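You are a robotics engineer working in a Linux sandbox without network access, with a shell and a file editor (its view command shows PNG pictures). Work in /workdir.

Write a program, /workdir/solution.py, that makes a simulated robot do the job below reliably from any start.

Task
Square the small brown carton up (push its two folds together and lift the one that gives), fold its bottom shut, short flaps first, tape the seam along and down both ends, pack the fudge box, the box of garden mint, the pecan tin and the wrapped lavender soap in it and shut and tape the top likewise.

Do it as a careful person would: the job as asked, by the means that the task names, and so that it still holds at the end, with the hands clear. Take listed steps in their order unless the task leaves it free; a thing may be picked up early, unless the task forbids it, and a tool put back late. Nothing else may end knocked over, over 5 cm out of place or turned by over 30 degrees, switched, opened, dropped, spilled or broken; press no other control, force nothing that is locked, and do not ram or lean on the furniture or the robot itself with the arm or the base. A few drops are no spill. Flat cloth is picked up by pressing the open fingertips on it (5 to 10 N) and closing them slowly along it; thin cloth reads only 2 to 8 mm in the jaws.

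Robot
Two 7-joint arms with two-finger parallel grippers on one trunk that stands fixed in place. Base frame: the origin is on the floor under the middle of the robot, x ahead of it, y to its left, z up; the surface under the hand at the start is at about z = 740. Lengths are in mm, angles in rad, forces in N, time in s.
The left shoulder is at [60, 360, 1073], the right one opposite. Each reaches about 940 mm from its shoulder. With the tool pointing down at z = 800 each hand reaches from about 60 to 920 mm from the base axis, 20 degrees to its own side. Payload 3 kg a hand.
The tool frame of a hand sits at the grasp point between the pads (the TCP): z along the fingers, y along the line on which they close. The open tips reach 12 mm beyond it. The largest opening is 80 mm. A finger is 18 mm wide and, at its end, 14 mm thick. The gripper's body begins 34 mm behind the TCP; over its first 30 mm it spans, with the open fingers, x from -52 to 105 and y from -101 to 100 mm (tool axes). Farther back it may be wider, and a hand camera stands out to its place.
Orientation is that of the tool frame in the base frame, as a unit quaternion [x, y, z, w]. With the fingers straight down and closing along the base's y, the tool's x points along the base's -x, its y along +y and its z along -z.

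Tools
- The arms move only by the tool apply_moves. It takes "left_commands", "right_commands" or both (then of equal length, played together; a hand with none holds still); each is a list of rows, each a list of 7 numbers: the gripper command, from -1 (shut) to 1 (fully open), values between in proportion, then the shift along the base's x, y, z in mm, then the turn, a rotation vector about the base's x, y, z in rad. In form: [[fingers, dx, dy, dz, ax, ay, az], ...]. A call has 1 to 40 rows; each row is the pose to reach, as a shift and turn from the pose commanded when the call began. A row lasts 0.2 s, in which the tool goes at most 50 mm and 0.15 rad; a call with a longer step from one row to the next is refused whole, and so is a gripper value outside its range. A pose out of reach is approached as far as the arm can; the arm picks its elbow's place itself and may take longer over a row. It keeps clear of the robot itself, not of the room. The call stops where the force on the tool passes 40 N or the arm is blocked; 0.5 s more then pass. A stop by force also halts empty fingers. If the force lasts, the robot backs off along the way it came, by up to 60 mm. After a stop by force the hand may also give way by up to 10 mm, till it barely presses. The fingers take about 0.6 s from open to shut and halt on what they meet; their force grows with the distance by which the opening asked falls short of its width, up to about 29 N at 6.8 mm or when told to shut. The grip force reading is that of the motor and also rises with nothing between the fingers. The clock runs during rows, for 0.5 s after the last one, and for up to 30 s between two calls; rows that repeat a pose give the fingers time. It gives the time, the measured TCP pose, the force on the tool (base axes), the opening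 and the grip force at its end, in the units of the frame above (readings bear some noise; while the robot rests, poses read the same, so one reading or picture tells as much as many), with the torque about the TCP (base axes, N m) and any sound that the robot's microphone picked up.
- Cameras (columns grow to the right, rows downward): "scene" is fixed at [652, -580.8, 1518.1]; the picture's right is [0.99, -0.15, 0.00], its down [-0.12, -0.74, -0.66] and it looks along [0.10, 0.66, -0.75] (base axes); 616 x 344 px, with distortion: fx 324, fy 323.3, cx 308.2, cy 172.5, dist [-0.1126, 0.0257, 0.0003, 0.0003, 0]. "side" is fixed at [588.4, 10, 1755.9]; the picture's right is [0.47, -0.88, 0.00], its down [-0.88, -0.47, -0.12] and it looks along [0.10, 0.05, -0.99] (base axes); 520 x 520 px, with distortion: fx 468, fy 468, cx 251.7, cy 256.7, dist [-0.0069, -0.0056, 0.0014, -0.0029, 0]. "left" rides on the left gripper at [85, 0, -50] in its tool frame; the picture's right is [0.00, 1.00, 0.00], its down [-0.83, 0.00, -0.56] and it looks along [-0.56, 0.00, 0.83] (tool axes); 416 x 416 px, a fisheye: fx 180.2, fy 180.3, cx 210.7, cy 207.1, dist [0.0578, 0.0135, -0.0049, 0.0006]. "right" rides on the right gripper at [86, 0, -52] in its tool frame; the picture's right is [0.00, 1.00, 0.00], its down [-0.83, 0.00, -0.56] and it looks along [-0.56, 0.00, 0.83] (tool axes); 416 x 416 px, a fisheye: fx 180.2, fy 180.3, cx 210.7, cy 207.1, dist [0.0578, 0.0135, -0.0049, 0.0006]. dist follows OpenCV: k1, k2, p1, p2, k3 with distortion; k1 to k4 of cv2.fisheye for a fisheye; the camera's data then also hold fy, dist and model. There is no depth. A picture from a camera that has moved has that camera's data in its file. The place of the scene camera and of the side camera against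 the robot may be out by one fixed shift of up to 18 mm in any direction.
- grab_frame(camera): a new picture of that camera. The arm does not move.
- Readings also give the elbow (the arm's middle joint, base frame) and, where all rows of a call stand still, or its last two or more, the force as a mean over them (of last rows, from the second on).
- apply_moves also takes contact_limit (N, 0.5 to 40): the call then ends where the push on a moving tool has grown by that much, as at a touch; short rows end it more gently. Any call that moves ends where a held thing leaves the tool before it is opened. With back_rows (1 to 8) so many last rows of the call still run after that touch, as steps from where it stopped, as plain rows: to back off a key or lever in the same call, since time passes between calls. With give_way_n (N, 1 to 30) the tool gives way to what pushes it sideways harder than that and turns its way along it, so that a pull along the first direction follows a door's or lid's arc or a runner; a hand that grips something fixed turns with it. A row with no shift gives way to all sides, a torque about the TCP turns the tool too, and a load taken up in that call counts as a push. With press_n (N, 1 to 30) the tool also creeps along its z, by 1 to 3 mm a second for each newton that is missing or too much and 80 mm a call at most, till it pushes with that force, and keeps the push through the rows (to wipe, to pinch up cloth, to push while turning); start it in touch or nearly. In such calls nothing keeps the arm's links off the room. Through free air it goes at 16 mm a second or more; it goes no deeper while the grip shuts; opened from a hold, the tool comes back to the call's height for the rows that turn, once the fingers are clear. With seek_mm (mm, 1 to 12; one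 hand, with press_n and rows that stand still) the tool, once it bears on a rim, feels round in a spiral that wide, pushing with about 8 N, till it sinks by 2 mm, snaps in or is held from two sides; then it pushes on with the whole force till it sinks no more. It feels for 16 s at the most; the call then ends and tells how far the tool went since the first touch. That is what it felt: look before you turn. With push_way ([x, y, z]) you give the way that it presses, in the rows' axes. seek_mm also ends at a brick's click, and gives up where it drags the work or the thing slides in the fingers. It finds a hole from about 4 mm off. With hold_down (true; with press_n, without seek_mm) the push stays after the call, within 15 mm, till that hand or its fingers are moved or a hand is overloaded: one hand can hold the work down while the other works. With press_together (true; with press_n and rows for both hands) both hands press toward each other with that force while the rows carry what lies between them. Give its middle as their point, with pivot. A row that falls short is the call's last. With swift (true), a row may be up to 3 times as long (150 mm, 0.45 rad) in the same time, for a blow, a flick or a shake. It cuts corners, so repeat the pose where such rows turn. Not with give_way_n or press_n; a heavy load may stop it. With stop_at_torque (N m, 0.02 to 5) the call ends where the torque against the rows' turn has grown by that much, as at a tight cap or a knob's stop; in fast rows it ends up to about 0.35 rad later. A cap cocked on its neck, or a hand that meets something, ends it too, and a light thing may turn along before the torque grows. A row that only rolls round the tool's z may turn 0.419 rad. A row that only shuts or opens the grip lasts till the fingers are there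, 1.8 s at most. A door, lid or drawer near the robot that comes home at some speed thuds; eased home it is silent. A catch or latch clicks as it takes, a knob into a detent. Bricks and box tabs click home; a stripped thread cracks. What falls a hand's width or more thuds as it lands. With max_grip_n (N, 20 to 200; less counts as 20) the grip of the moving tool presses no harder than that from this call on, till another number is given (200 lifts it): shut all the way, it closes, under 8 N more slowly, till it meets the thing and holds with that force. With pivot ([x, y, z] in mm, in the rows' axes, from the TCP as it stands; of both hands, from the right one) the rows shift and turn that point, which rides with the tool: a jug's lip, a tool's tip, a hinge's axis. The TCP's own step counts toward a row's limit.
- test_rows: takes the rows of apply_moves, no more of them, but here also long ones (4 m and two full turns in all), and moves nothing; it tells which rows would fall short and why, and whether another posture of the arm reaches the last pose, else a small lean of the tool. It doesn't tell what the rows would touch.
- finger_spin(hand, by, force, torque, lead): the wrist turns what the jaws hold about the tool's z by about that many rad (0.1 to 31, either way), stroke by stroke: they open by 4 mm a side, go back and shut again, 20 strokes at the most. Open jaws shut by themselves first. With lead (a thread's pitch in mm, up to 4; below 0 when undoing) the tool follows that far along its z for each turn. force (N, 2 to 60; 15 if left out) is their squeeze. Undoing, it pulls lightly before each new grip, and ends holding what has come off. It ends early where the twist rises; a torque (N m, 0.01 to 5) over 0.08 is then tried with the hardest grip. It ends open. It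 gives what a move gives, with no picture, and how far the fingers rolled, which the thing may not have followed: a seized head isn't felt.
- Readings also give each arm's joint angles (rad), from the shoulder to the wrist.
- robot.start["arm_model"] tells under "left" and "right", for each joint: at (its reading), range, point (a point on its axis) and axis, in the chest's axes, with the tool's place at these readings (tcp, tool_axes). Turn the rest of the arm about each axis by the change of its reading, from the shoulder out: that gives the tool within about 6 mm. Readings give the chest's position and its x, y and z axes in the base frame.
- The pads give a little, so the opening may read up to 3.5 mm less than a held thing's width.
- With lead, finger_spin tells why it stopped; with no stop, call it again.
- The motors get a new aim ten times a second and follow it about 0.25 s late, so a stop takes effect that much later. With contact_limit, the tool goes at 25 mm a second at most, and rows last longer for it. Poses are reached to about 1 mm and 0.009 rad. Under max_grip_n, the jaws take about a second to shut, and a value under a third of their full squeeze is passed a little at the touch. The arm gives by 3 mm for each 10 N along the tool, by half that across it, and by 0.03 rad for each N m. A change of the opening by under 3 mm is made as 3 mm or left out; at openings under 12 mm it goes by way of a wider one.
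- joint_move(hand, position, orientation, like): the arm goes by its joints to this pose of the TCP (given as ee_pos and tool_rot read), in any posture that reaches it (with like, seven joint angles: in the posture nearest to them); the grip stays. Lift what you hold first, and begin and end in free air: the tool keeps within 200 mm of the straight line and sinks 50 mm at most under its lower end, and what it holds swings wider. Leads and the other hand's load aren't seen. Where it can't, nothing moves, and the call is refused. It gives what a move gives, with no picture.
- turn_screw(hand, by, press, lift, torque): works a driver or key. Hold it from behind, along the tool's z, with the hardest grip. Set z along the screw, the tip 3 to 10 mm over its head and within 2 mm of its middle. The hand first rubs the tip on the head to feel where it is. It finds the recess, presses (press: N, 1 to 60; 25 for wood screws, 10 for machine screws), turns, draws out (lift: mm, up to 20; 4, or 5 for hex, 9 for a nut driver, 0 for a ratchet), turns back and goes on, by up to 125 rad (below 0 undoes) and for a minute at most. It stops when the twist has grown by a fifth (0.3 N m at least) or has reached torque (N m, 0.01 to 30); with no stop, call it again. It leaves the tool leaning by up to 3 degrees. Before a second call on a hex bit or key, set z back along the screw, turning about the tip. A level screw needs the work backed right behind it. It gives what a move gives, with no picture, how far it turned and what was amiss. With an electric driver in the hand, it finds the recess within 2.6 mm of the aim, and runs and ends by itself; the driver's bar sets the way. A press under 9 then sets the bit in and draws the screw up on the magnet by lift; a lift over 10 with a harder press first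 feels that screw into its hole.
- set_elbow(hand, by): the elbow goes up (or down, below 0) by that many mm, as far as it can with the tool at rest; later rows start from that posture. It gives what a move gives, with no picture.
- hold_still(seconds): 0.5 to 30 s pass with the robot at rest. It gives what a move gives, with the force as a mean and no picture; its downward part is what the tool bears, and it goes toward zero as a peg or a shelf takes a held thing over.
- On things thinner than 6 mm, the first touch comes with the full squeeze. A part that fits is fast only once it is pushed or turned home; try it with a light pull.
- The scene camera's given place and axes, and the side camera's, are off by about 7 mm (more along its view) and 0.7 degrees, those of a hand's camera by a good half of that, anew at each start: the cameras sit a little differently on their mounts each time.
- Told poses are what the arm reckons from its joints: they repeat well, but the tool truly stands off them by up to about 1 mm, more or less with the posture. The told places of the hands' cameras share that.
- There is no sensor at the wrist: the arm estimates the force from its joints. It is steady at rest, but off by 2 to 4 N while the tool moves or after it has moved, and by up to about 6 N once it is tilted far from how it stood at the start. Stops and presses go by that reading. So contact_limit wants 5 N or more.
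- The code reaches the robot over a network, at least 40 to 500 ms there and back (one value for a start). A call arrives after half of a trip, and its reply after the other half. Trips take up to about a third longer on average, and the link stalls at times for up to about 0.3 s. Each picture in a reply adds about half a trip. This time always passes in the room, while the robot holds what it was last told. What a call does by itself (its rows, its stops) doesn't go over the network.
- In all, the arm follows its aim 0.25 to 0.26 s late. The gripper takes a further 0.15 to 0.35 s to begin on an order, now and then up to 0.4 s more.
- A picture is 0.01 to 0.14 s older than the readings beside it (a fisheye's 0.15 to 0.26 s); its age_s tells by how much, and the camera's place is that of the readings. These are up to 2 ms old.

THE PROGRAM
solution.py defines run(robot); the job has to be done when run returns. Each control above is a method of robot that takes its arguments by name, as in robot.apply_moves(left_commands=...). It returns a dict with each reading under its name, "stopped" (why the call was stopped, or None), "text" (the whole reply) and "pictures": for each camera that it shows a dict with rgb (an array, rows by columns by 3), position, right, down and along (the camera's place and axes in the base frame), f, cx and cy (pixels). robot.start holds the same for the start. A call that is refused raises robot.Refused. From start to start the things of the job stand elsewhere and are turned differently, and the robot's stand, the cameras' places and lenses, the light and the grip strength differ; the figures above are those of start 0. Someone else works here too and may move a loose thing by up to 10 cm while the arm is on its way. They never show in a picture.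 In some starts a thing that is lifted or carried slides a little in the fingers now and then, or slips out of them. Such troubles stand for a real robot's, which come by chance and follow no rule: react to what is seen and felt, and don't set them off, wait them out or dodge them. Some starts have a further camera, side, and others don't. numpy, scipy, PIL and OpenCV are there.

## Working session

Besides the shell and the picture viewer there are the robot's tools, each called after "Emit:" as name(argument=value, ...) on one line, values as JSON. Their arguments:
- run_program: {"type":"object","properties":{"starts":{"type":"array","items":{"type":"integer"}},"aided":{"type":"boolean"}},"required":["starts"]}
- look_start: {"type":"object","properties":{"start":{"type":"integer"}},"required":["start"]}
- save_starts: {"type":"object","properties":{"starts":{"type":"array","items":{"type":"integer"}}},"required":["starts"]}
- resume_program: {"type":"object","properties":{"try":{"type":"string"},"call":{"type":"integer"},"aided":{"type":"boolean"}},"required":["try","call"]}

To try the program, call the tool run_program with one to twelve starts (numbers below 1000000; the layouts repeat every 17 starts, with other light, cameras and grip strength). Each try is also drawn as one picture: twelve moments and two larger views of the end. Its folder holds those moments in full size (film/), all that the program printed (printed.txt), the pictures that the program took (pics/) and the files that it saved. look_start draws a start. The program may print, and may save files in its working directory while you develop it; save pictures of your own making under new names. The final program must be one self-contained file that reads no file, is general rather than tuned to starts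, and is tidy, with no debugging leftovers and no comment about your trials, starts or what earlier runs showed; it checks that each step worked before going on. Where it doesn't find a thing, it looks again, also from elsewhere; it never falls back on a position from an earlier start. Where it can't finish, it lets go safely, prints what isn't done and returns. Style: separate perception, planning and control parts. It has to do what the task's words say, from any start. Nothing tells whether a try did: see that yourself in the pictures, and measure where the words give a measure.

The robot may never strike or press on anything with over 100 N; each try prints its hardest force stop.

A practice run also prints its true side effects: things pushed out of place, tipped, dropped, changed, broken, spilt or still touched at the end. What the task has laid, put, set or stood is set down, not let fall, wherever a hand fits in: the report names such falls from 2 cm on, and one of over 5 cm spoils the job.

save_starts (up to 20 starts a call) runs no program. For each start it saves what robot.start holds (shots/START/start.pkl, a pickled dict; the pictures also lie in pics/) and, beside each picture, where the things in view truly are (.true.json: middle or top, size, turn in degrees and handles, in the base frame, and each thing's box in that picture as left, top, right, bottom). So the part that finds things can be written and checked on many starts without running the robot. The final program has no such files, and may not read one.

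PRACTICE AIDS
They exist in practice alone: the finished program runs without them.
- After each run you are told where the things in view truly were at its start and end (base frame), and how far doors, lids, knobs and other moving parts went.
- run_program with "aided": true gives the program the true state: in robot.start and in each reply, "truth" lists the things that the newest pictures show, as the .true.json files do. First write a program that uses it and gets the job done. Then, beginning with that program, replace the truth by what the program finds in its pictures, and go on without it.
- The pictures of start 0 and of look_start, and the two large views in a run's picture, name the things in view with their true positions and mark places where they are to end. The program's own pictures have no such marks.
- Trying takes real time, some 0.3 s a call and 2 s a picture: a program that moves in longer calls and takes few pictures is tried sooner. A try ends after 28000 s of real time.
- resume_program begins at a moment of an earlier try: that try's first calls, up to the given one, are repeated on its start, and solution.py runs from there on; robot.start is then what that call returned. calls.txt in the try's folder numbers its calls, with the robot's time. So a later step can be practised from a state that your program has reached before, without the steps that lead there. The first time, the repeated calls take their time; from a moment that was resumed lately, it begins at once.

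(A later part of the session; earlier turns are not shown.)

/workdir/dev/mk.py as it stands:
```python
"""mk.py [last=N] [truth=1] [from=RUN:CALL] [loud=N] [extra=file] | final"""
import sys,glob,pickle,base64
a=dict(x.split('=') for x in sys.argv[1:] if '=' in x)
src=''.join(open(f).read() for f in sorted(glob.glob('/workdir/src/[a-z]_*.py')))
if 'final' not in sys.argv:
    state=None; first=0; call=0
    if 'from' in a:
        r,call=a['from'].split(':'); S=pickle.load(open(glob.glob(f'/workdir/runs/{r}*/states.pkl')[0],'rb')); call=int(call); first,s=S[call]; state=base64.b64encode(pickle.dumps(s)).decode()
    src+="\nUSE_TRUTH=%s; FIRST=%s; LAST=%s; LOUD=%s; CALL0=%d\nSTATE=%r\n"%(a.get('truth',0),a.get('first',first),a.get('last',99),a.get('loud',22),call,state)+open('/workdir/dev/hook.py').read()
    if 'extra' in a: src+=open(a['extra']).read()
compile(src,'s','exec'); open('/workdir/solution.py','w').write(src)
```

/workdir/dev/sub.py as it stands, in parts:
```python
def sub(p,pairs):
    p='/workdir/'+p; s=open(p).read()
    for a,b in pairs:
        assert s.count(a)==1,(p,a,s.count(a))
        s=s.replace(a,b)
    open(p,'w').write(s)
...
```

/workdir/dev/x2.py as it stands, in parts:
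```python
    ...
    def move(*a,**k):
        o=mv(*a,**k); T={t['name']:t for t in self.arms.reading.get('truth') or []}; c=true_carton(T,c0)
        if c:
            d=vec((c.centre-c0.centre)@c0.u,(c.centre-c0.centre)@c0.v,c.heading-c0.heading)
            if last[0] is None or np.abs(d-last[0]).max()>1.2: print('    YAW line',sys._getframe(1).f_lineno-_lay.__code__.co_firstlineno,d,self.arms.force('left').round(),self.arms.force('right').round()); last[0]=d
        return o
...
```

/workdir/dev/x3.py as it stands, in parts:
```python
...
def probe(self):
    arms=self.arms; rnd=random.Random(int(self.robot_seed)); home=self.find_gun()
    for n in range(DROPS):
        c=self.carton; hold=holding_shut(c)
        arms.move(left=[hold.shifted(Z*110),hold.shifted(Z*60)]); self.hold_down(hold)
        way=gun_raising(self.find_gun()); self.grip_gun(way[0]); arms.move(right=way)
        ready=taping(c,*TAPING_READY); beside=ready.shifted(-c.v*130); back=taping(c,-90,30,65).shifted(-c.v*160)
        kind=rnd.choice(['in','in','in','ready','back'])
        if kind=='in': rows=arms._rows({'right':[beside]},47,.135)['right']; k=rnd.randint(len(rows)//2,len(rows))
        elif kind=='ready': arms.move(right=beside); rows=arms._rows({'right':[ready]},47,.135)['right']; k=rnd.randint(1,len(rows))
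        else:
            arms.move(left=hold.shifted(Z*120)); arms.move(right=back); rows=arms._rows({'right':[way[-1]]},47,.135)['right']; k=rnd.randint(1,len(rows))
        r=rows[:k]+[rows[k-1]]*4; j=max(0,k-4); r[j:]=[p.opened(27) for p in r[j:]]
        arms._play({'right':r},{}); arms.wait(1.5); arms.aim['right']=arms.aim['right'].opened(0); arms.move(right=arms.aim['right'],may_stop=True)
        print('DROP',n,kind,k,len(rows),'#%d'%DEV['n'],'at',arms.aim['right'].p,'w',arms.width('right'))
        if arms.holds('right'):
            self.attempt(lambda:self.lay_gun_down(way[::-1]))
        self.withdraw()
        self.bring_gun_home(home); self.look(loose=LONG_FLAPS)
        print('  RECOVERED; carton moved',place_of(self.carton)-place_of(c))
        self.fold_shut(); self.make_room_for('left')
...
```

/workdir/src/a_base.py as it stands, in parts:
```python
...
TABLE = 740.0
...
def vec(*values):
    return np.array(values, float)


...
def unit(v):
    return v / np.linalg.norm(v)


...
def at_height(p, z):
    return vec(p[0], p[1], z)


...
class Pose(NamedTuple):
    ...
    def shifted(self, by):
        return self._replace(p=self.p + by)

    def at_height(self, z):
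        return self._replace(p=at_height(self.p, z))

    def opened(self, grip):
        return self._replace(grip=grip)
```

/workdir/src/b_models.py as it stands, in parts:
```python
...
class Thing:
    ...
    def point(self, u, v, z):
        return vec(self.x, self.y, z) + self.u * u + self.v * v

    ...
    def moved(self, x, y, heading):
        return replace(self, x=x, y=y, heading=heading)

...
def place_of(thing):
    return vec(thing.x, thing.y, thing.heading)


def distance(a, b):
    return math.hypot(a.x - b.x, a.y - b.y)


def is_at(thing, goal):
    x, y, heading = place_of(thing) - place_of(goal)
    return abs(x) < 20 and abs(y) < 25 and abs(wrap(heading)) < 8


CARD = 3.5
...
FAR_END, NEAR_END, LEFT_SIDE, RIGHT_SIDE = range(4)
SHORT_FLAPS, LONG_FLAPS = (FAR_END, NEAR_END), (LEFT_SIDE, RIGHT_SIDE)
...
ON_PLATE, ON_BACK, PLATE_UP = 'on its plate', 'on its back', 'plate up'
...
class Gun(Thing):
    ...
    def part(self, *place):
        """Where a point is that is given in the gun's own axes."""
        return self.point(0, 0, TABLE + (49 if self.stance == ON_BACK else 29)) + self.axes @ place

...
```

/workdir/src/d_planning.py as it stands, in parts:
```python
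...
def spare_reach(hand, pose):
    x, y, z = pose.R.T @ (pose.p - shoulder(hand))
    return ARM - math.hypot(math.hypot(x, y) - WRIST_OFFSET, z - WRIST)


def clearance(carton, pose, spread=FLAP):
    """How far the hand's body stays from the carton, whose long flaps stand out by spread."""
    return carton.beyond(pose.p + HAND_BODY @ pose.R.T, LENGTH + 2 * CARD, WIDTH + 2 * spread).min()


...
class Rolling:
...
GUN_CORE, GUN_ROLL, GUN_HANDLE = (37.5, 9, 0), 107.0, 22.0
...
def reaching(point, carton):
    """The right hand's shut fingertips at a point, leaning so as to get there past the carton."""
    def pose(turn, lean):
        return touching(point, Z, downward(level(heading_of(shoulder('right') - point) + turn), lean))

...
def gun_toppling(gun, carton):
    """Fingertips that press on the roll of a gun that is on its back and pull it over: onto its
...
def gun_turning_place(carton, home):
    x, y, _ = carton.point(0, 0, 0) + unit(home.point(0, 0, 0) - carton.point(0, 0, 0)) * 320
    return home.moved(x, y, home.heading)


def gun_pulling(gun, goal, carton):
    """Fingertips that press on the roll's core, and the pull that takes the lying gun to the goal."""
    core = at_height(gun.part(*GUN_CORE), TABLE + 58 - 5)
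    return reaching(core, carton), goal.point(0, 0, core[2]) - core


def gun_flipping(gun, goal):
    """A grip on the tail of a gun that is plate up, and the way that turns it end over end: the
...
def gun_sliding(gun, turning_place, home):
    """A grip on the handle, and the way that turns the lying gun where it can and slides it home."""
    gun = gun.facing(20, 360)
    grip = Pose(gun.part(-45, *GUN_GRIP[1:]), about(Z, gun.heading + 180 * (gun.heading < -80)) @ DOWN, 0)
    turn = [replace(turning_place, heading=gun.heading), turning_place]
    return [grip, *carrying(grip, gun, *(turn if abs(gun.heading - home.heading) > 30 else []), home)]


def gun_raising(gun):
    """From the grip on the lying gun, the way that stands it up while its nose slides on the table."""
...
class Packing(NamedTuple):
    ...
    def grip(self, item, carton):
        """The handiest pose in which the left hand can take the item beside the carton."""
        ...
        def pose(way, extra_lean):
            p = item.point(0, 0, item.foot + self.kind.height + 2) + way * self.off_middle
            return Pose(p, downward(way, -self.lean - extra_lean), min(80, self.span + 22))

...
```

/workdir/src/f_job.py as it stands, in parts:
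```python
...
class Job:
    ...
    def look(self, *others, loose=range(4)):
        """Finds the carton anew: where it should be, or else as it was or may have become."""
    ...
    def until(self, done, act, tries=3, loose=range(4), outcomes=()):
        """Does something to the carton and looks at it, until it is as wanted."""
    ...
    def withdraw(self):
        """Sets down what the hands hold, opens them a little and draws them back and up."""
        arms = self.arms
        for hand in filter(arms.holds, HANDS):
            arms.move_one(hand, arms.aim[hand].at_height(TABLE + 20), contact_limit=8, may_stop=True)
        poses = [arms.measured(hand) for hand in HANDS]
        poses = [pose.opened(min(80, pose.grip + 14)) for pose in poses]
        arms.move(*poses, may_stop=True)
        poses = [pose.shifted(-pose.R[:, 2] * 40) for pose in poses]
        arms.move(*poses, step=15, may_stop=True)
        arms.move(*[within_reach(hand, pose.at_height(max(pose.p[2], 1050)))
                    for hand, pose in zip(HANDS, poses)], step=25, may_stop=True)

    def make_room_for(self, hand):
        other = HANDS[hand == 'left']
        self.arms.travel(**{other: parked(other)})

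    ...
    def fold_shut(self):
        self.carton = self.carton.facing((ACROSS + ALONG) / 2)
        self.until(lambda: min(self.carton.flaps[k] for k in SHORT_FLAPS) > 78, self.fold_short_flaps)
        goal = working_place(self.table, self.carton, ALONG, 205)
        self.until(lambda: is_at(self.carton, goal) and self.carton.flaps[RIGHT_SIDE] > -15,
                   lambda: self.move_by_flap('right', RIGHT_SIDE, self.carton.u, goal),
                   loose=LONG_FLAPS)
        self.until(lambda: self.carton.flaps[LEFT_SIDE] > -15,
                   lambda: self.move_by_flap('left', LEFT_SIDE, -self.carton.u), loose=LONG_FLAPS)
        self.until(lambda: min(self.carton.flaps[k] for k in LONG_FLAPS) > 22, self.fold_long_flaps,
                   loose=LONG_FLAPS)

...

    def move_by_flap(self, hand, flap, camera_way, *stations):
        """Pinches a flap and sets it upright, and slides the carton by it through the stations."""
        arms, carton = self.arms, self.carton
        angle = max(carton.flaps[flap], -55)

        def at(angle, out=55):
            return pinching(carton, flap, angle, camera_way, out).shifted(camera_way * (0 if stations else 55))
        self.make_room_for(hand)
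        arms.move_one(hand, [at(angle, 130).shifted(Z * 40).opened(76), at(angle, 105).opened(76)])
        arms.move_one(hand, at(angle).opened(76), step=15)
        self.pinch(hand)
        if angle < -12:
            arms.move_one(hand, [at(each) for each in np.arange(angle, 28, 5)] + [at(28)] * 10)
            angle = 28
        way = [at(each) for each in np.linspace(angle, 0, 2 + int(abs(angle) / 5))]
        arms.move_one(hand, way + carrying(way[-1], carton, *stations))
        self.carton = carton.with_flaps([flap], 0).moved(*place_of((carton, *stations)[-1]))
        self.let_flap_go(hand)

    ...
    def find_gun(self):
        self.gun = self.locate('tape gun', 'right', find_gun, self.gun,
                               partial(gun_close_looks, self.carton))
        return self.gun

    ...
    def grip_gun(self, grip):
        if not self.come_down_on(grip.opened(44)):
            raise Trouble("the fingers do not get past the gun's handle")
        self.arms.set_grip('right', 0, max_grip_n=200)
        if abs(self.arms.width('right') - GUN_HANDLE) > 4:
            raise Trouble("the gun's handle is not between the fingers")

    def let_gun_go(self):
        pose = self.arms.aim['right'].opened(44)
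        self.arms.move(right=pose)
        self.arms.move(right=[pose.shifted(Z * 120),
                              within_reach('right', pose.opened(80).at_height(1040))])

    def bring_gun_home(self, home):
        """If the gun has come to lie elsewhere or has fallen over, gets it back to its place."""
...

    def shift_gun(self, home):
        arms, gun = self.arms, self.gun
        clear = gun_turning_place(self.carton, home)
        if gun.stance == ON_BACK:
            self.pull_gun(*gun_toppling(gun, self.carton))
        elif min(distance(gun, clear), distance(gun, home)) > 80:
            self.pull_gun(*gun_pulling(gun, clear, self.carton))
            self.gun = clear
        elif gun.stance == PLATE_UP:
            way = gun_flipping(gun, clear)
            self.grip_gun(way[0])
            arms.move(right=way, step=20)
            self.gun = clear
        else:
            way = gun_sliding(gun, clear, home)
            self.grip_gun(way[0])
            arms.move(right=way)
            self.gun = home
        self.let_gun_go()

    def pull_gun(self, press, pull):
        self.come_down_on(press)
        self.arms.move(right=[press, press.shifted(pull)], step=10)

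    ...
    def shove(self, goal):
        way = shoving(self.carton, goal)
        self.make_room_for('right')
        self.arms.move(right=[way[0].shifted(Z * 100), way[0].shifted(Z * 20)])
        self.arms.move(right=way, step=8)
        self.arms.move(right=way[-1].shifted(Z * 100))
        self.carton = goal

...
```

```bash
cd /workdir; ls runs | tail -12; cat dev/rep.sh; grep -v '^ *$' runs/097_start64/printed.txt | tail -60 | cut -c1-220
```

```text
096_start61
096_start62
096_start64
096_start65
096_start66
096_start67
097_start52
097_start54
097_start56
097_start60
097_start63
097_start64
#!/bin/bash
# rep.sh RUN [pattern]: condensed printouts
for d in /workdir/runs/$1*; do echo "#### $(basename $d)"; grep -v '^\.\.\.\.' $d/printed.txt | grep -E "${2:-.}" | cut -c1-${3:-190}; done
  der soap #12 (691,192,81) a0.74 err [ 6.6 -4.4  0.9] ('', [744.0, 770.0], 0)
  edge 504.0 ying(704,-193,-118) c2 F[0, 0, 0, 0] [ 0.2 -4.3 -8.1  0.2 -0.3 -0.1] [ 1.4 -2.1  3.2 -0.5  0.2  0.1]
== 1 squaring the carton #12 t13
  look #19 t28 ying(651,-181,-98) c3 F[0, -1, 0, 0] a0.96 | true ying(652,-179,-98) c2 F[0, 0, 0, 0] 0.5s
    #24 break_creases:1660 F[ 1 26  4][ -5 -27   4] w0.0,0.0 
    #30 open_tube:1676 F[-2 -1  0][-5 -3 22] w0.0,71.0 
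    #31 open_tube:1676 F[-2 -1  0][-5 -3 22] w0.0,71.0 
    #32 open_tube:1677 F[-1  0  2][-4 -3 22] w0.0,71.0 
    #33 open_tube:1680 F[-1  0  0][-4 -3 22] w0.0,71.0 
  look #39 t84 ying(649,-199,-98) c80 F[0, 0, -1, 0] a0.80 | true ying(650,-200,-98) c80 F[0, 0, 0, 0] 0.4s
== 2 standing the carton up #40 t88
    #42 jm tip_up right [0.8, -0.1, -0.8, 2.2, 0.4, 0.9, -1.4] -> [ 0.6 -0.2  0.1  2.8 -2.1  1.2  1.1] 
  look #51 t111 laps(631,-107,-90) c77 F[-2, 4, 1, 1] a0.73 | true laps(632,-108,-90) c76 F[0, 0, 0, 0] 2.2s
== 3 folding the bottom shut #52 t115
  look #59 t142 laps(630,-104,-85) c85 F[104, 96, -5, -3] a0.72 | true laps(632,-108,-85) c87 F[102, 102, -4, -4] 1.0s
  look #69 t161 laps(631,-151,-20) c88 F[104, 96, -3, 0] a0.79 | true laps(632,-151,-20) c87 F[92, 92, -4, -1] 0.8s
  look #76 t180 laps(632,-150,-20) c87 F[104, 96, 52, 48] a0.68 | true laps(631,-152,-20) c87 F[91, 91, 49, 50] 0.6s
== 4 taping the bottom #76 t180
  gun #81 (729,-527,4) a0.93 err [-2.8  2.2 -0.2] ('', [740.0, 798.0], 0)
  gun #88 (730,-527,4) a0.93 err [-2.3  2.2 -0.3] ('', [740.0, 798.0], 0)
    #92 tape gun in hand [-34.5  16.9  -1.7] w21.8 
DROP 0 in 4 8 #96 at [ 748.9 -447.4  996.3] w 21.8
  HANDLE slide 67.0
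    #98 lay_gun_down:1839 F[1 4 9][-3  0  2] w79.9,0.0 stopped in row 8 (right hand): the held thing left the tool; the commanded pose is now the
Starting the step anew: stopped in row 8 (right hand): the held thing left the tool; the commanded pose is now the measured one.
  gun #110 (947,-579,-11) a0.84 err [1.3 1.4 0.2] ('', [726.0, 808.0], 176)
  gun #115 (946,-578,-12) a0.78 err [-0.1 -1.4 -0.4] ('', [726.0, 809.0], 175)
   shift plate up [ 945.9 -578.4  -12.4] beyond 377
    #117 come_down_on:1891 F[0 2 3][-2  2  2] w79.5,0.0  right hand out of reach, approached as far as the arm can: row 3 (row 3: the arm is stretched; short by 8.0 mm
Starting the step anew: a hand could not reach its place.
  gun #125 (951,-576,-13) a0.65 err [ 5.8 -4.9 -0.9] ('', [725.0, 810.0], 174)
   shift plate up [ 950.8 -575.9  -12.9] beyond 380
    #127 come_down_on:1891 F[1 1 2][-2  1  2] w79.5,0.0  right hand out of reach, approached as far as the arm can: row 3 (row 3: the arm is stretched; short by 9.0 mm
Starting the step anew: a hand could not reach its place.
  gun #135 (950,-568,-13) a0.82 err [ 5.8 -2.1 -0.2] ('', [726.0, 808.0], 176)
   shift plate up [ 949.8 -568.1  -13.2] beyond 377
    #137 come_down_on:1891 F[1 1 2][-1  2  2] w79.5,0.0  right hand out of reach, approached as far as the arm can: row 3 (row 3: the arm is stretched; short by 8.0 mm
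Starting the step anew: a hand could not reach its place.
  gun #145 None err None ([944.0, -559.0, 767.0], [726.0, 809.0], 175)
  gun #147 None err None ([944.0, -559.0, 767.0], [726.0, 809.0], 175)
  gun #149 (945,-558,-14) a0.89 err [ 0.6  0.9 -0.2] ('', [726.0, 809.0], 175)
  gun #154 (947,-557,-15) a0.87 err [ 4.1 -2.4  0.3] ('', [728.0, 807.0], 176)
   shift plate up [ 947.1 -557.4  -14.7] beyond 370
    #156 come_down_on:1891 F[0 0 2][-1  1  2] w79.5,0.0  right hand out of reach, approached as far as the arm can: row 3 (row 3: the arm is stretched; short by 4.0 mm
Starting the step anew: a hand could not reach its place.
  gun #164 (947,-552,-16) a0.90 err [ 4.6 -3.  -0.9] ('', [728.0, 807.0], 176)
   shift plate up [ 946.6 -552.   -15.9] beyond 368
    #166 come_down_on:1891 F[0 1 4][-1  1  1] w79.5,0.0  right hand out of reach, approached as far as the arm can: row 4 (row 4: the arm is stretched; short by 19.0 m
Starting the step anew: a hand could not reach its place.
  gun #174 (943,-544,-16) a0.90 err [ 0.5 -0.3 -0.1] ('', [727.0, 807.0], 176)
   shift plate up [ 942.5 -544.3  -16.1] beyond 361
    #176 come_down_on:1891 F[0 3 4][-2  2  2] w79.5,0.0  right hand out of reach, approached as far as the arm can: row 4 (row 4: the arm is stretched; short by 14.0 m
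Starting the step anew: a hand could not reach its place.
  gun #184 (943,-536,-16) a0.84 err [1.1 0.8 0.6] ('', [726.0, 809.0], 175)
   shift plate up [ 943.1 -536.2  -16.4] beyond 359
    #186 come_down_on:1891 F[0 0 2][-1  1  1] w79.5,0.0  right hand out of reach, approached as far as the arm can: row 4 (row 4: the arm is stretched; short by 12.0 m
Starting the step anew: a hand could not reach its place.
    #188 withdraw:1587 F[0 3 1][-1  2  1] w79.5,14.1  left hand out of reach, approached as far as the arm can: row 3 (row 3: the arm is stretched; short by 7.0 mm 
FAILED the tape gun does not get back to its place
    #191 withdraw:1587 F[0 4 1][-1  1  2] w79.5,28.1  left hand out of reach, approached as far as the arm can: row 3 (row 3: the arm is stretched; short by 12.0 mm
```

```bash
cd /workdir; for d in runs/097_*; do echo "== $d"; grep -E 'DROP|shift|RECOV|anew|FAIL' $d/printed.txt | cut -c1-170; done; cat dev/hook.py
```

```text
== runs/097_start52
DROP 0 in 8 8 #95 at [ 830.6 -375.  1030.6] w 0.0
   shift on its plate [ 750.4 -316.6 -142.4] beyond 64
   shift on its plate [ 766.9 -454.8 -142.5] beyond 187
  RECOVERED; carton moved [-11.3   1.   -2. ]
DROP 1 in 5 8 #158 at [ 774.8 -455.4 1004.9] w 21.7
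Starting the step anew: stopped in row 27 (right hand): the force on the tool passed its limit at 40 N (the readings are from after the stop); the commanded pose is now t
  RECOVERED; carton moved [-0.  -0.6  0.3]
DROP 2 ready 2 3 #195 at [ 846.5 -299.4 1030.6] w 22.0
  RECOVERED; carton moved [-14.2   4.4  -0.7]
Starting the step anew: no flap is between the fingers.
Starting the step anew: no flap is between the fingers.
Starting the step anew: stopped in row 4 (right hand): the force on the tool passed its limit at 46 N (the readings are from after the stop); the commanded pose is now th
FAILED the carton does not come out as it should
== runs/097_start54
DROP 0 ready 2 3 #97 at [ 828.1 -226.1 1030.6] w 22.0
Starting the step anew: stopped in row 29 (right hand): the held thing left the tool; the commanded pose is now the measured one.
   shift on its plate [ 744.8 -421.6  -19.6] beyond 169
  RECOVERED; carton moved [-7.2  0.1 -0.1]
DROP 1 back 4 10 #151 at [ 534.7 -287.6 1056.5] w 0.0
FAILED the tape gun is not to be seen
== runs/097_start56
DROP 0 in 5 8 #97 at [ 744.2 -311.3 1004.9] w 27.2
  RECOVERED; carton moved [-15.3   4.6  -1.4]
DROP 1 back 2 10 #131 at [ 468.1 -212.4 1088. ] w 23.2
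  RECOVERED; carton moved [0.4 0.3 0.1]
DROP 2 in 5 8 #165 at [ 729.1 -309.  1004.9] w 26.8
  RECOVERED; carton moved [-14.9   7.   -0.3]
Starting the step anew: a hand could not reach its place.
Starting the step anew: a hand could not reach its place.
Starting the step anew: a hand could not reach its place.
FAILED the carton does not come out as it should
== runs/097_start60
DROP 0 back 6 10 #99 at [ 599.6 -387.7 1025. ] w 26.4
  RECOVERED; carton moved [-1.7 -0.4  0.1]
FAILED stopped in row 7 (right hand): the held thing left the tool; the commanded pose is now the measured one
== runs/097_start63
DROP 0 back 10 10 #100 at [ 744.1 -517.4  962. ] w 22.8
  RECOVERED; carton moved [0.8 0.9 0.1]
DROP 1 in 7 8 #133 at [ 852.1 -369.  1022. ] w 0.0
   shift on its plate [ 858.  -299.6 -176. ] beyond 64
   shift on its plate [ 852.7 -430.7 -171.2] beyond 162
Starting the step anew: a hand could not reach its place.
   shift on its plate [ 853.1 -430.6 -171.3] beyond 162
Starting the step anew: a hand could not reach its place.
   shift on its plate [ 852.7 -430.7 -171.2] beyond 162
Starting the step anew: a hand could not reach its place.
   shift on its plate [ 852.8 -430.6 -171.1] beyond 162
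Starting the step anew: a hand could not reach its place.
   shift on its plate [ 852.6 -430.8 -171. ] beyond 162
Starting the step anew: a hand could not reach its place.
   shift on its plate [ 852.9 -430.7 -171.2] beyond 162
Starting the step anew: a hand could not reach its place.
FAILED the tape gun does not get back to its place
== runs/097_start64
DROP 0 in 4 8 #96 at [ 748.9 -447.4  996.3] w 21.8
Starting the step anew: stopped in row 8 (right hand): the held thing left the tool; the commanded pose is now the measured one.
   shift plate up [ 945.9 -578.4  -12.4] beyond 377
Starting the step anew: a hand could not reach its place.
   shift plate up [ 950.8 -575.9  -12.9] beyond 380
Starting the step anew: a hand could not reach its place.
   shift plate up [ 949.8 -568.1  -13.2] beyond 377
Starting the step anew: a hand could not reach its place.
   shift plate up [ 947.1 -557.4  -14.7] beyond 370
Starting the step anew: a hand could not reach its place.
   shift plate up [ 946.6 -552.   -15.9] beyond 368
Starting the step anew: a hand could not reach its place.
   shift plate up [ 942.5 -544.3  -16.1] beyond 361
Starting the step anew: a hand could not reach its place.
   shift plate up [ 943.1 -536.2  -16.4] beyond 359
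Starting the step anew: a hand could not reach its place.
FAILED the tape gun does not get back to its place


# ---------------- development only
import pickle, base64, os, sys, time
np.set_printoptions(precision=1, suppress=True, linewidth=200)
N_ = 'small brown carton'
def box_fit(T):
    th=None
    for n in ('left','right','back'):
        if N_+' %s wall'%n in T: th=T[N_+' %s wall'%n]['now']; th=180-th if n=='back' else th
    if th is None: th=DEV.get('th',90)
    DEV['th']=th
    e=vec(cos(th),0,sin(th)); n=vec(sin(th),0,-cos(th))
    mid={'front':-75*e-1.75*Z,'back':75*e+1.75*Z,'left':vec(-105,0,0)-1.75*n,'right':vec(105,0,0)+1.75*n}
    A=[];B=[]
    for s,m in mid.items():
        k=N_ if s=='front' else N_+' %s wall'%s
        if k in T: A.append(m); B.append(T[k]['centre'])
        for end,sg in (('bottom',-1),('top',1)):
            k=N_+' %s %s flap'%(s,end)
            if k in T: A.append(m+vec(0,sg*(50.5 if s in('front','back') else 47),0)); B.append(T[k]['pivot'])
    A=np.array(A,float);B=np.array(B,float)
    if len(A)<3: return None
    Q=Rotation.align_vectors(B-B.mean(0),A-A.mean(0))[0].as_matrix()
    return B.mean(0)-Q@A.mean(0),Q,th
def true_carton(T,like):
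    b=box_fit(T)
    if b is None: return None
    c,Q,th=b
    if abs(Q[2,2])>.7: st=LYING; hd=heading_of(Q[:,0])
    elif abs(Q[2,0])>.7: st=ON_END; hd=heading_of(-Q[:,1])
    else: st=ON_FLAPS if c[2]>830 else UPRIGHT; hd=heading_of(Q[:,0]); th=th if Q[2,1]<0 else 180-th
    k=replace(like,x=c[0],y=c[1],heading=like.heading+wrap(hd-like.heading,180),stance=st,corner=th); F=list(k.flaps)
    for i in range(4):
        for n,t in T.items():
            if n.endswith(' flap') and np.linalg.norm(vec(*t['pivot'])-k.hinge(i)[0])<25: F[i]=t['now']
    return replace(k,flaps=tuple(F))
def say(c): return '%s(%.0f,%.0f,%.0f) c%.0f F%s'%(c.stance[-4:],c.x,c.y,c.heading,c.corner,[round(a) for a in c.flaps]) if c else 'None'
DEV={'T':{},'n':0,'log':[],'use_truth':USE_TRUTH}
def in_hand(o,n):
    T={t['name']:t for t in o.get('truth') or []}
    for h,names in (('right',['blue tape gun']),('left',[k.name for k in KINDS])):
        w=o[h+'_gripper_width']; p=vec(*o[h+'_ee_pos']); R=Rotation.from_quat(o[h+'_tool_rot']).as_matrix()
        if o[h+'_grip_force']<8 or w<12: DEV.pop('held'+h,0); continue
        near=[T[k] for k in names if k in T and np.linalg.norm(vec(*T[k]['centre'])-p)<70]
        if not near: continue
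        t=min(near,key=lambda t:np.linalg.norm(vec(*t['centre'])-p)); q=R.T@(vec(*t['centre'])-p); old=DEV.get('held'+h)
        if old is None or np.linalg.norm(q-old)>2.5: print('    #%d %s in hand'%(n,t['name'][-8:]),q,'w%.1f'%w,'SLID' if old is not None else ''); DEV['held'+h]=q
class Spy:
    def __init__(s,r): s.r=r; s.start=r.start; s.Refused=r.Refused; s.n=CALL0; s.note(r.start)
    def note(s,o):
        for t in o.get('truth') or []: DEV['T'][t['name']]=t
        DEV['time']=o.get('time_s',DEV.get('time'))
    def __getattr__(s,name):
        def f(**k):
            s.n+=1; DEV['n']=s.n
            o=getattr(s.r,name)(**k)
            if name=='grab_frame': s.note(o)
            else: DEV['time']=o['time_s']
            if name=='joint_move' and sys._getframe(2).f_code.co_name!='unwind': print('    #%d jm'%s.n,sys._getframe(2).f_code.co_name,k['hand'],DEV.get('q',{}).get(k['hand']),'->',np.round(o[k['hand']+'_joint angles'],1),o['stopped'] or '')
            if name!='grab_frame': DEV['q']={h:np.round(o[h+'_joint angles'],1).tolist() for h in HANDS}
            if name=='apply_moves':
                in_hand(o,s.n)
                fr=sys._getframe(1)
                while fr and type(fr.f_locals.get('self')).__name__!='Job': fr=fr.f_back
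                where='%s:%d'%(fr.f_code.co_name,fr.f_lineno) if fr else ''
                ex=[l[:110] for l in o['text'].split('\n') if 'heard' in l or 'reach' in l or 'short' in l or 'itself' in l]
                F=[np.linalg.norm(o[h+'_ft_force']) for h in HANDS]
                if o['stopped'] or ex or max(F)>LOUD: print('    #%d %s F%s%s w%.1f,%.1f'%(s.n,where,np.round(o['left_ft_force']).astype(int),np.round(o['right_ft_force']).astype(int),o['left_gripper_width'],o['right_gripper_width']),(o['stopped'] or '')[:90],*ex)
            return o
        return f
_find=find_carton
def find_carton(views,guesses,loose):
    t0=time.time(); c=_find(views,guesses,loose); T=DEV['T']; tc=true_carton(T,c or guesses[0]) if T else None
    DEV['log'].append(dict(pics=[v.picture for v in views],guesses=[dict(g.__dict__) for g in guesses],loose=list(loose),truth=tc and dict(tc.__dict__),n=DEV['n'],cams=[(v.camera.balance,v.camera.mount) for v in views],T=dict(T)))
    print('  look #%d t%.0f %s a%.2f'%(DEV['n'],DEV['time'],say(c),agreement(views,c) if c else 0),'| true',say(tc),'%.1fs'%(time.time()-t0))
    return tc if DEV['use_truth'] and tc else c
def _watch(name):
    f=globals()[name]
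    def g(*a,**k):
        o=f(*a,**k); it=name=='find_item'; views=a[1] if it else a[0]; t=DEV['T'].get(a[0].name if it else 'blue tape gun')
        print('  %s #%d'%(a[0].name[-8:] if it else 'gun',DEV['n']),o and '(%.0f,%.0f,%.0f) a%.2f'%(o.x,o.y,o.heading,agreement(views,o,a[4] if len(a)>4 else ())),'err',t and o and vec(o.x-t['centre'][0],o.y-t['centre'][1],wrap(o.heading-t['yaw'],90)),t and (t['centre'] if not o else '',t['foot_top_z'],t['tilt']))
        DEV['log'].append(dict(pics=[v.picture for v in views],what=name,kind=it and a[0].name,n=DEV['n'],cams=[(v.camera.balance,v.camera.mount) for v in views],T=dict(DEV['T'])))
        return o
    globals()[name]=g
_watch('find_item'); _watch('find_gun')
_tape=tape_shares
def tape_shares(views,c):
    if sys._getframe(1).f_code.co_name=='merit': return _tape(views,c)
    o=_tape(views,c); print('  TAPE #%d'%DEV['n'],np.round(o,2).tolist(),say(c),'a%.2f'%agreement(views,c))
    DEV['log'].append(dict(pics=[v.picture for v in views],what='tape',carton=dict(c.__dict__),n=DEV['n'],cams=[(v.camera.balance,v.camera.mount) for v in views],T=dict(DEV['T'])))
    return o
_slid=handle_has_slid
def handle_has_slid(a,b):
    o,n=(v.like('blue')[10:300,145:280]>.5 for v in (a,b)); fr=[np.flatnonzero(v.like('blue')[:350,203:223].mean(1)>.5) for v in (a,b)]
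    print('  HANDLE #%d %.3f'%(DEV['n'],(o^n).sum()/max(1,o.sum())),o.sum(),[int(f[-1]) if len(f) else 0 for f in fr]); return _slid(a,b)
_hs=handle_slide
def handle_slide(v,h):
    o=_hs(v,h)
    if o: print('  HANDLE slide',o)
    return o
_views=Job.views_from
def views_from(self,poses): DEV['T']={k:v for k,v in DEV['T'].items() if not k.startswith(N_)}; return _views(self,poses)
Job.views_from=views_from
def state_of(job):
    d=lambda t: t and dict(t.__dict__)
    return dict(carton=d(job.carton),gun=d(job.gun),table=d(job.table),cams={h:d(c) for h,c in job.cameras.items()},items={k.name:i and (i.x,i.y,i.heading,i.foot) for k,i in job.items.items()},aim={h:tuple(p) for h,p in job.arms.aim.items()},
      extra={k:v for k,v in job.__dict__.items() if isinstance(v,(int,float,bool))})
def restore(job,s):
    def mk(cls,d): o=object.__new__(cls); o.__dict__.update(d); return o
    job.carton=Carton(**s['carton']); job.gun=Gun(**{k:v for k,v in s['gun'].items() if k!='on_back'}); job.table=mk(Table,s['table']); job.cameras={h:mk(Camera,d) for h,d in s['cams'].items()}
    job.items={k:Item(*s['items'][k.name][:3],k,s['items'][k.name][3]) for k in KINDS}; job.arms.aim={h:Pose(*p) for h,p in s['aim'].items()}; job.__dict__.update(s['extra'])
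def run(robot):
    job=Job(Spy(robot)); steps=job.steps(); states={}; cur=[0]
    if STATE: restore(job,pickle.loads(base64.b64decode(STATE)))
    _look=Job.look
    def look(self,*a,**k):
        _look(self,*a,**k); states[DEV['n']]=(cur[0],state_of(job))
    Job.look=look
    try:
        for k,(name,step) in enumerate(steps):
            if FIRST<=k<=LAST:
                cur[0]=k; print('== %d %s #%d t%.0f'%(k,name,DEV['n'],DEV['time']))
                if k: states[DEV['n']]=(k,state_of(job))
                step()
                if k==0: print('  edge',job.table.edge,say(job.carton),*[c.mount for c in job.cameras.values()])
        states[DEV['n']]=(LAST+1,state_of(job)); print('== end #%d t%.0f'%(DEV['n'],DEV['time']))
    except (Trouble,robot.Refused) as e:
        print('FAILED',e); job.withdraw()
    finally:
        print(' '*3000)
        pickle.dump(states,open('states.pkl','wb')); pickle.dump(DEV['log'],open('looks.pkl','wb'))
```

```bash
cd /workdir/dev; cat sub.py; cat > p.py <<'E'
from sub import *
sub('src/d_planning.py',[
("""    x, y, _ = carton.point(0, 0, 0) + unit(home.point(0, 0, 0) - carton.point(0, 0, 0)) * 320
    return home.moved(x, y, home.heading)
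""","""    \"\"\"A place between the carton and the gun's own in which the hand can turn it all the way round.\"\"\"
    x = min(740, carton.x + (home.x - carton.x) * 320 / distance(carton, home))
    return home.moved(x, carton.y - math.sqrt(320 ** 2 - (x - carton.x) ** 2), home.heading)
"""),
("""def gun_pulling(gun, goal, carton):
    \"\"\"Fingertips that press on the roll's core, and the pull that takes the lying gun to the goal.\"\"\"
    core = at_height(gun.part(*GUN_CORE), TABLE + 58 - 5)
    return reaching(core, carton), goal.point(0, 0, core[2]) - core
""","""def gun_pulling(table, carton, gun, grip, goal):
    \"\"\"Fingertips that press on the core of the lying gun's roll, and the pull that takes the place
    of the grip to the goal, or as near to it as the table's edge allows.\"\"\"
    core = at_height(gun.part(*GUN_CORE), TABLE + 58 - 5)
    x, y, _ = place_of(goal) - grip.p
    return reaching(core, carton), vec(max(x, table.edge + 70 - core[0]), y, 0)


def is_handy(carton, gun, grip):
    return (distance(gun, carton) > 240 and clearance(carton, grip, CARD) > 20
            and spare_reach('right', grip) > 10)
"""),
])
sub('src/f_job.py',[
("""        clear = gun_turning_place(self.carton, home)
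        if gun.stance == ON_BACK:
            self.pull_gun(*gun_toppling(gun, self.carton))
        elif min(distance(gun, clear), distance(gun, home)) > 80:
            self.pull_gun(*gun_pulling(gun, clear, self.carton))
            self.gun = clear
        elif gun.stance == PLATE_UP:
            way = gun_flipping(gun, clear)
            self.grip_gun(way[0])
            arms.move(right=way, step=20)
            self.gun = clear
        else:
            way = gun_sliding(gun, clear, home)
            self.grip_gun(way[0])
            arms.move(right=way)
            self.gun = home
        self.let_gun_go()
""","""        clear = gun_turning_place(carton, home)
        way = gun_flipping(gun, clear) if gun.stance == PLATE_UP else gun_sliding(gun, clear, home)
        if gun.stance == ON_BACK:
            self.pull_gun(*gun_toppling(gun, carton))
        elif is_handy(carton, gun, way[0]):
            self.grip_gun(way[0])
            self.arms.move(right=way, step=20)
            self.gun = clear if gun.stance == PLATE_UP else home
        else:
            press, pull = gun_pulling(self.table, carton, gun, way[0], clear)
            self.pull_gun(press, pull)
            self.gun = gun.moved(*place_of(gun) + pull)
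        self.let_gun_go()
"""),
("""    def shift_gun(self, home):
        arms, gun = self.arms, self.gun
""","""    def shift_gun(self, home):
        carton, gun = self.carton, self.gun
"""),
("""        poses = [pose.shifted(-pose.R[:, 2] * 40) for pose in poses]
""","""        poses = [pose.shifted(40 * (Z if pose.R[2, 2] < -0.7 else -pose.R[:, 2])) for pose in poses]
"""),
("""        \"\"\"Sets down what the hands hold, opens them a little and draws them back and up.\"\"\"
""","""        \"\"\"Sets down what the hands hold, opens them a little and draws them up, level ones back first.\"\"\"
"""),
("""        self.until(lambda: is_at(self.carton, goal) and self.carton.flaps[RIGHT_SIDE] > -15,
                   lambda: self.move_by_flap('right', RIGHT_SIDE, self.carton.u, goal),
                   loose=LONG_FLAPS)
""","""        self.until(lambda: is_at(self.carton, goal) and self.carton.flaps[RIGHT_SIDE] > -15,
                   partial(self.slide, goal), loose=LONG_FLAPS)
"""),
("""    def move_by_flap(self, hand, flap, camera_way, *stations):
""","""    def slide(self, goal):
        if min(self.carton.flaps[k] for k in LONG_FLAPS) > 22:
            self.shove(goal)
        else:
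            self.move_by_flap('right', RIGHT_SIDE, self.carton.u, goal)

    def move_by_flap(self, hand, flap, camera_way, *stations):
"""),
])
E
python p.py; cd ..; grep -n "def shove" -A8 src/f_job.py
```

```text
def sub(p,pairs):
    p='/workdir/'+p; s=open(p).read()
    for a,b in pairs:
        assert s.count(a)==1,(p,a,s.count(a))
        s=s.replace(a,b)
    open(p,'w').write(s)
def cut(p,a,b,new):
    p='/workdir/'+p; s=open(p).read(); i=s.index(a); j=s.index(b,i) if b else len(s)
    open(p,'w').write(s[:i]+new+s[j:])
488:    def shove(self, goal):
489-        way = shoving(self.carton, goal)
490-        self.make_room_for('right')
491-        self.arms.move(right=[way[0].shifted(Z * 100), way[0].shifted(Z * 20)])
492-        self.arms.move(right=way, step=8)
493-        self.arms.move(right=way[-1].shifted(Z * 100))
494-        self.carton = goal
495-
496-    def roll_over(self):
```

```bash
cd /workdir; python - <<'E'
s=open('dev/x3.py').read()
s=s.replace("""        way=gun_raising(self.find_gun()); self.grip_gun(way[0]); arms.move(right=way)
""","""        try:
            way=gun_raising(self.find_gun()); self.grip_gun(way[0]); arms.move(right=way)
        except Trouble as e:
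            print('DROP real',e); self.withdraw(); self.bring_gun_home(home); self.look(loose=LONG_FLAPS); self.fold_shut(); self.make_room_for('left'); continue
""")
s=s.replace("['in','in','in','ready','back']","['in','in','in','ready','ready']").replace("p.opened(27)","p.opened(w)").replace("        r=rows[:k]","        w=rnd.choice([27,34,40]); r=rows[:k]")
s=s.replace("DROPS=6","DROPS=5")
open('dev/x3.py','w').write(s)
E
python dev/mk.py last=4 extra=dev/x3.py
```

```text
(no output)
```

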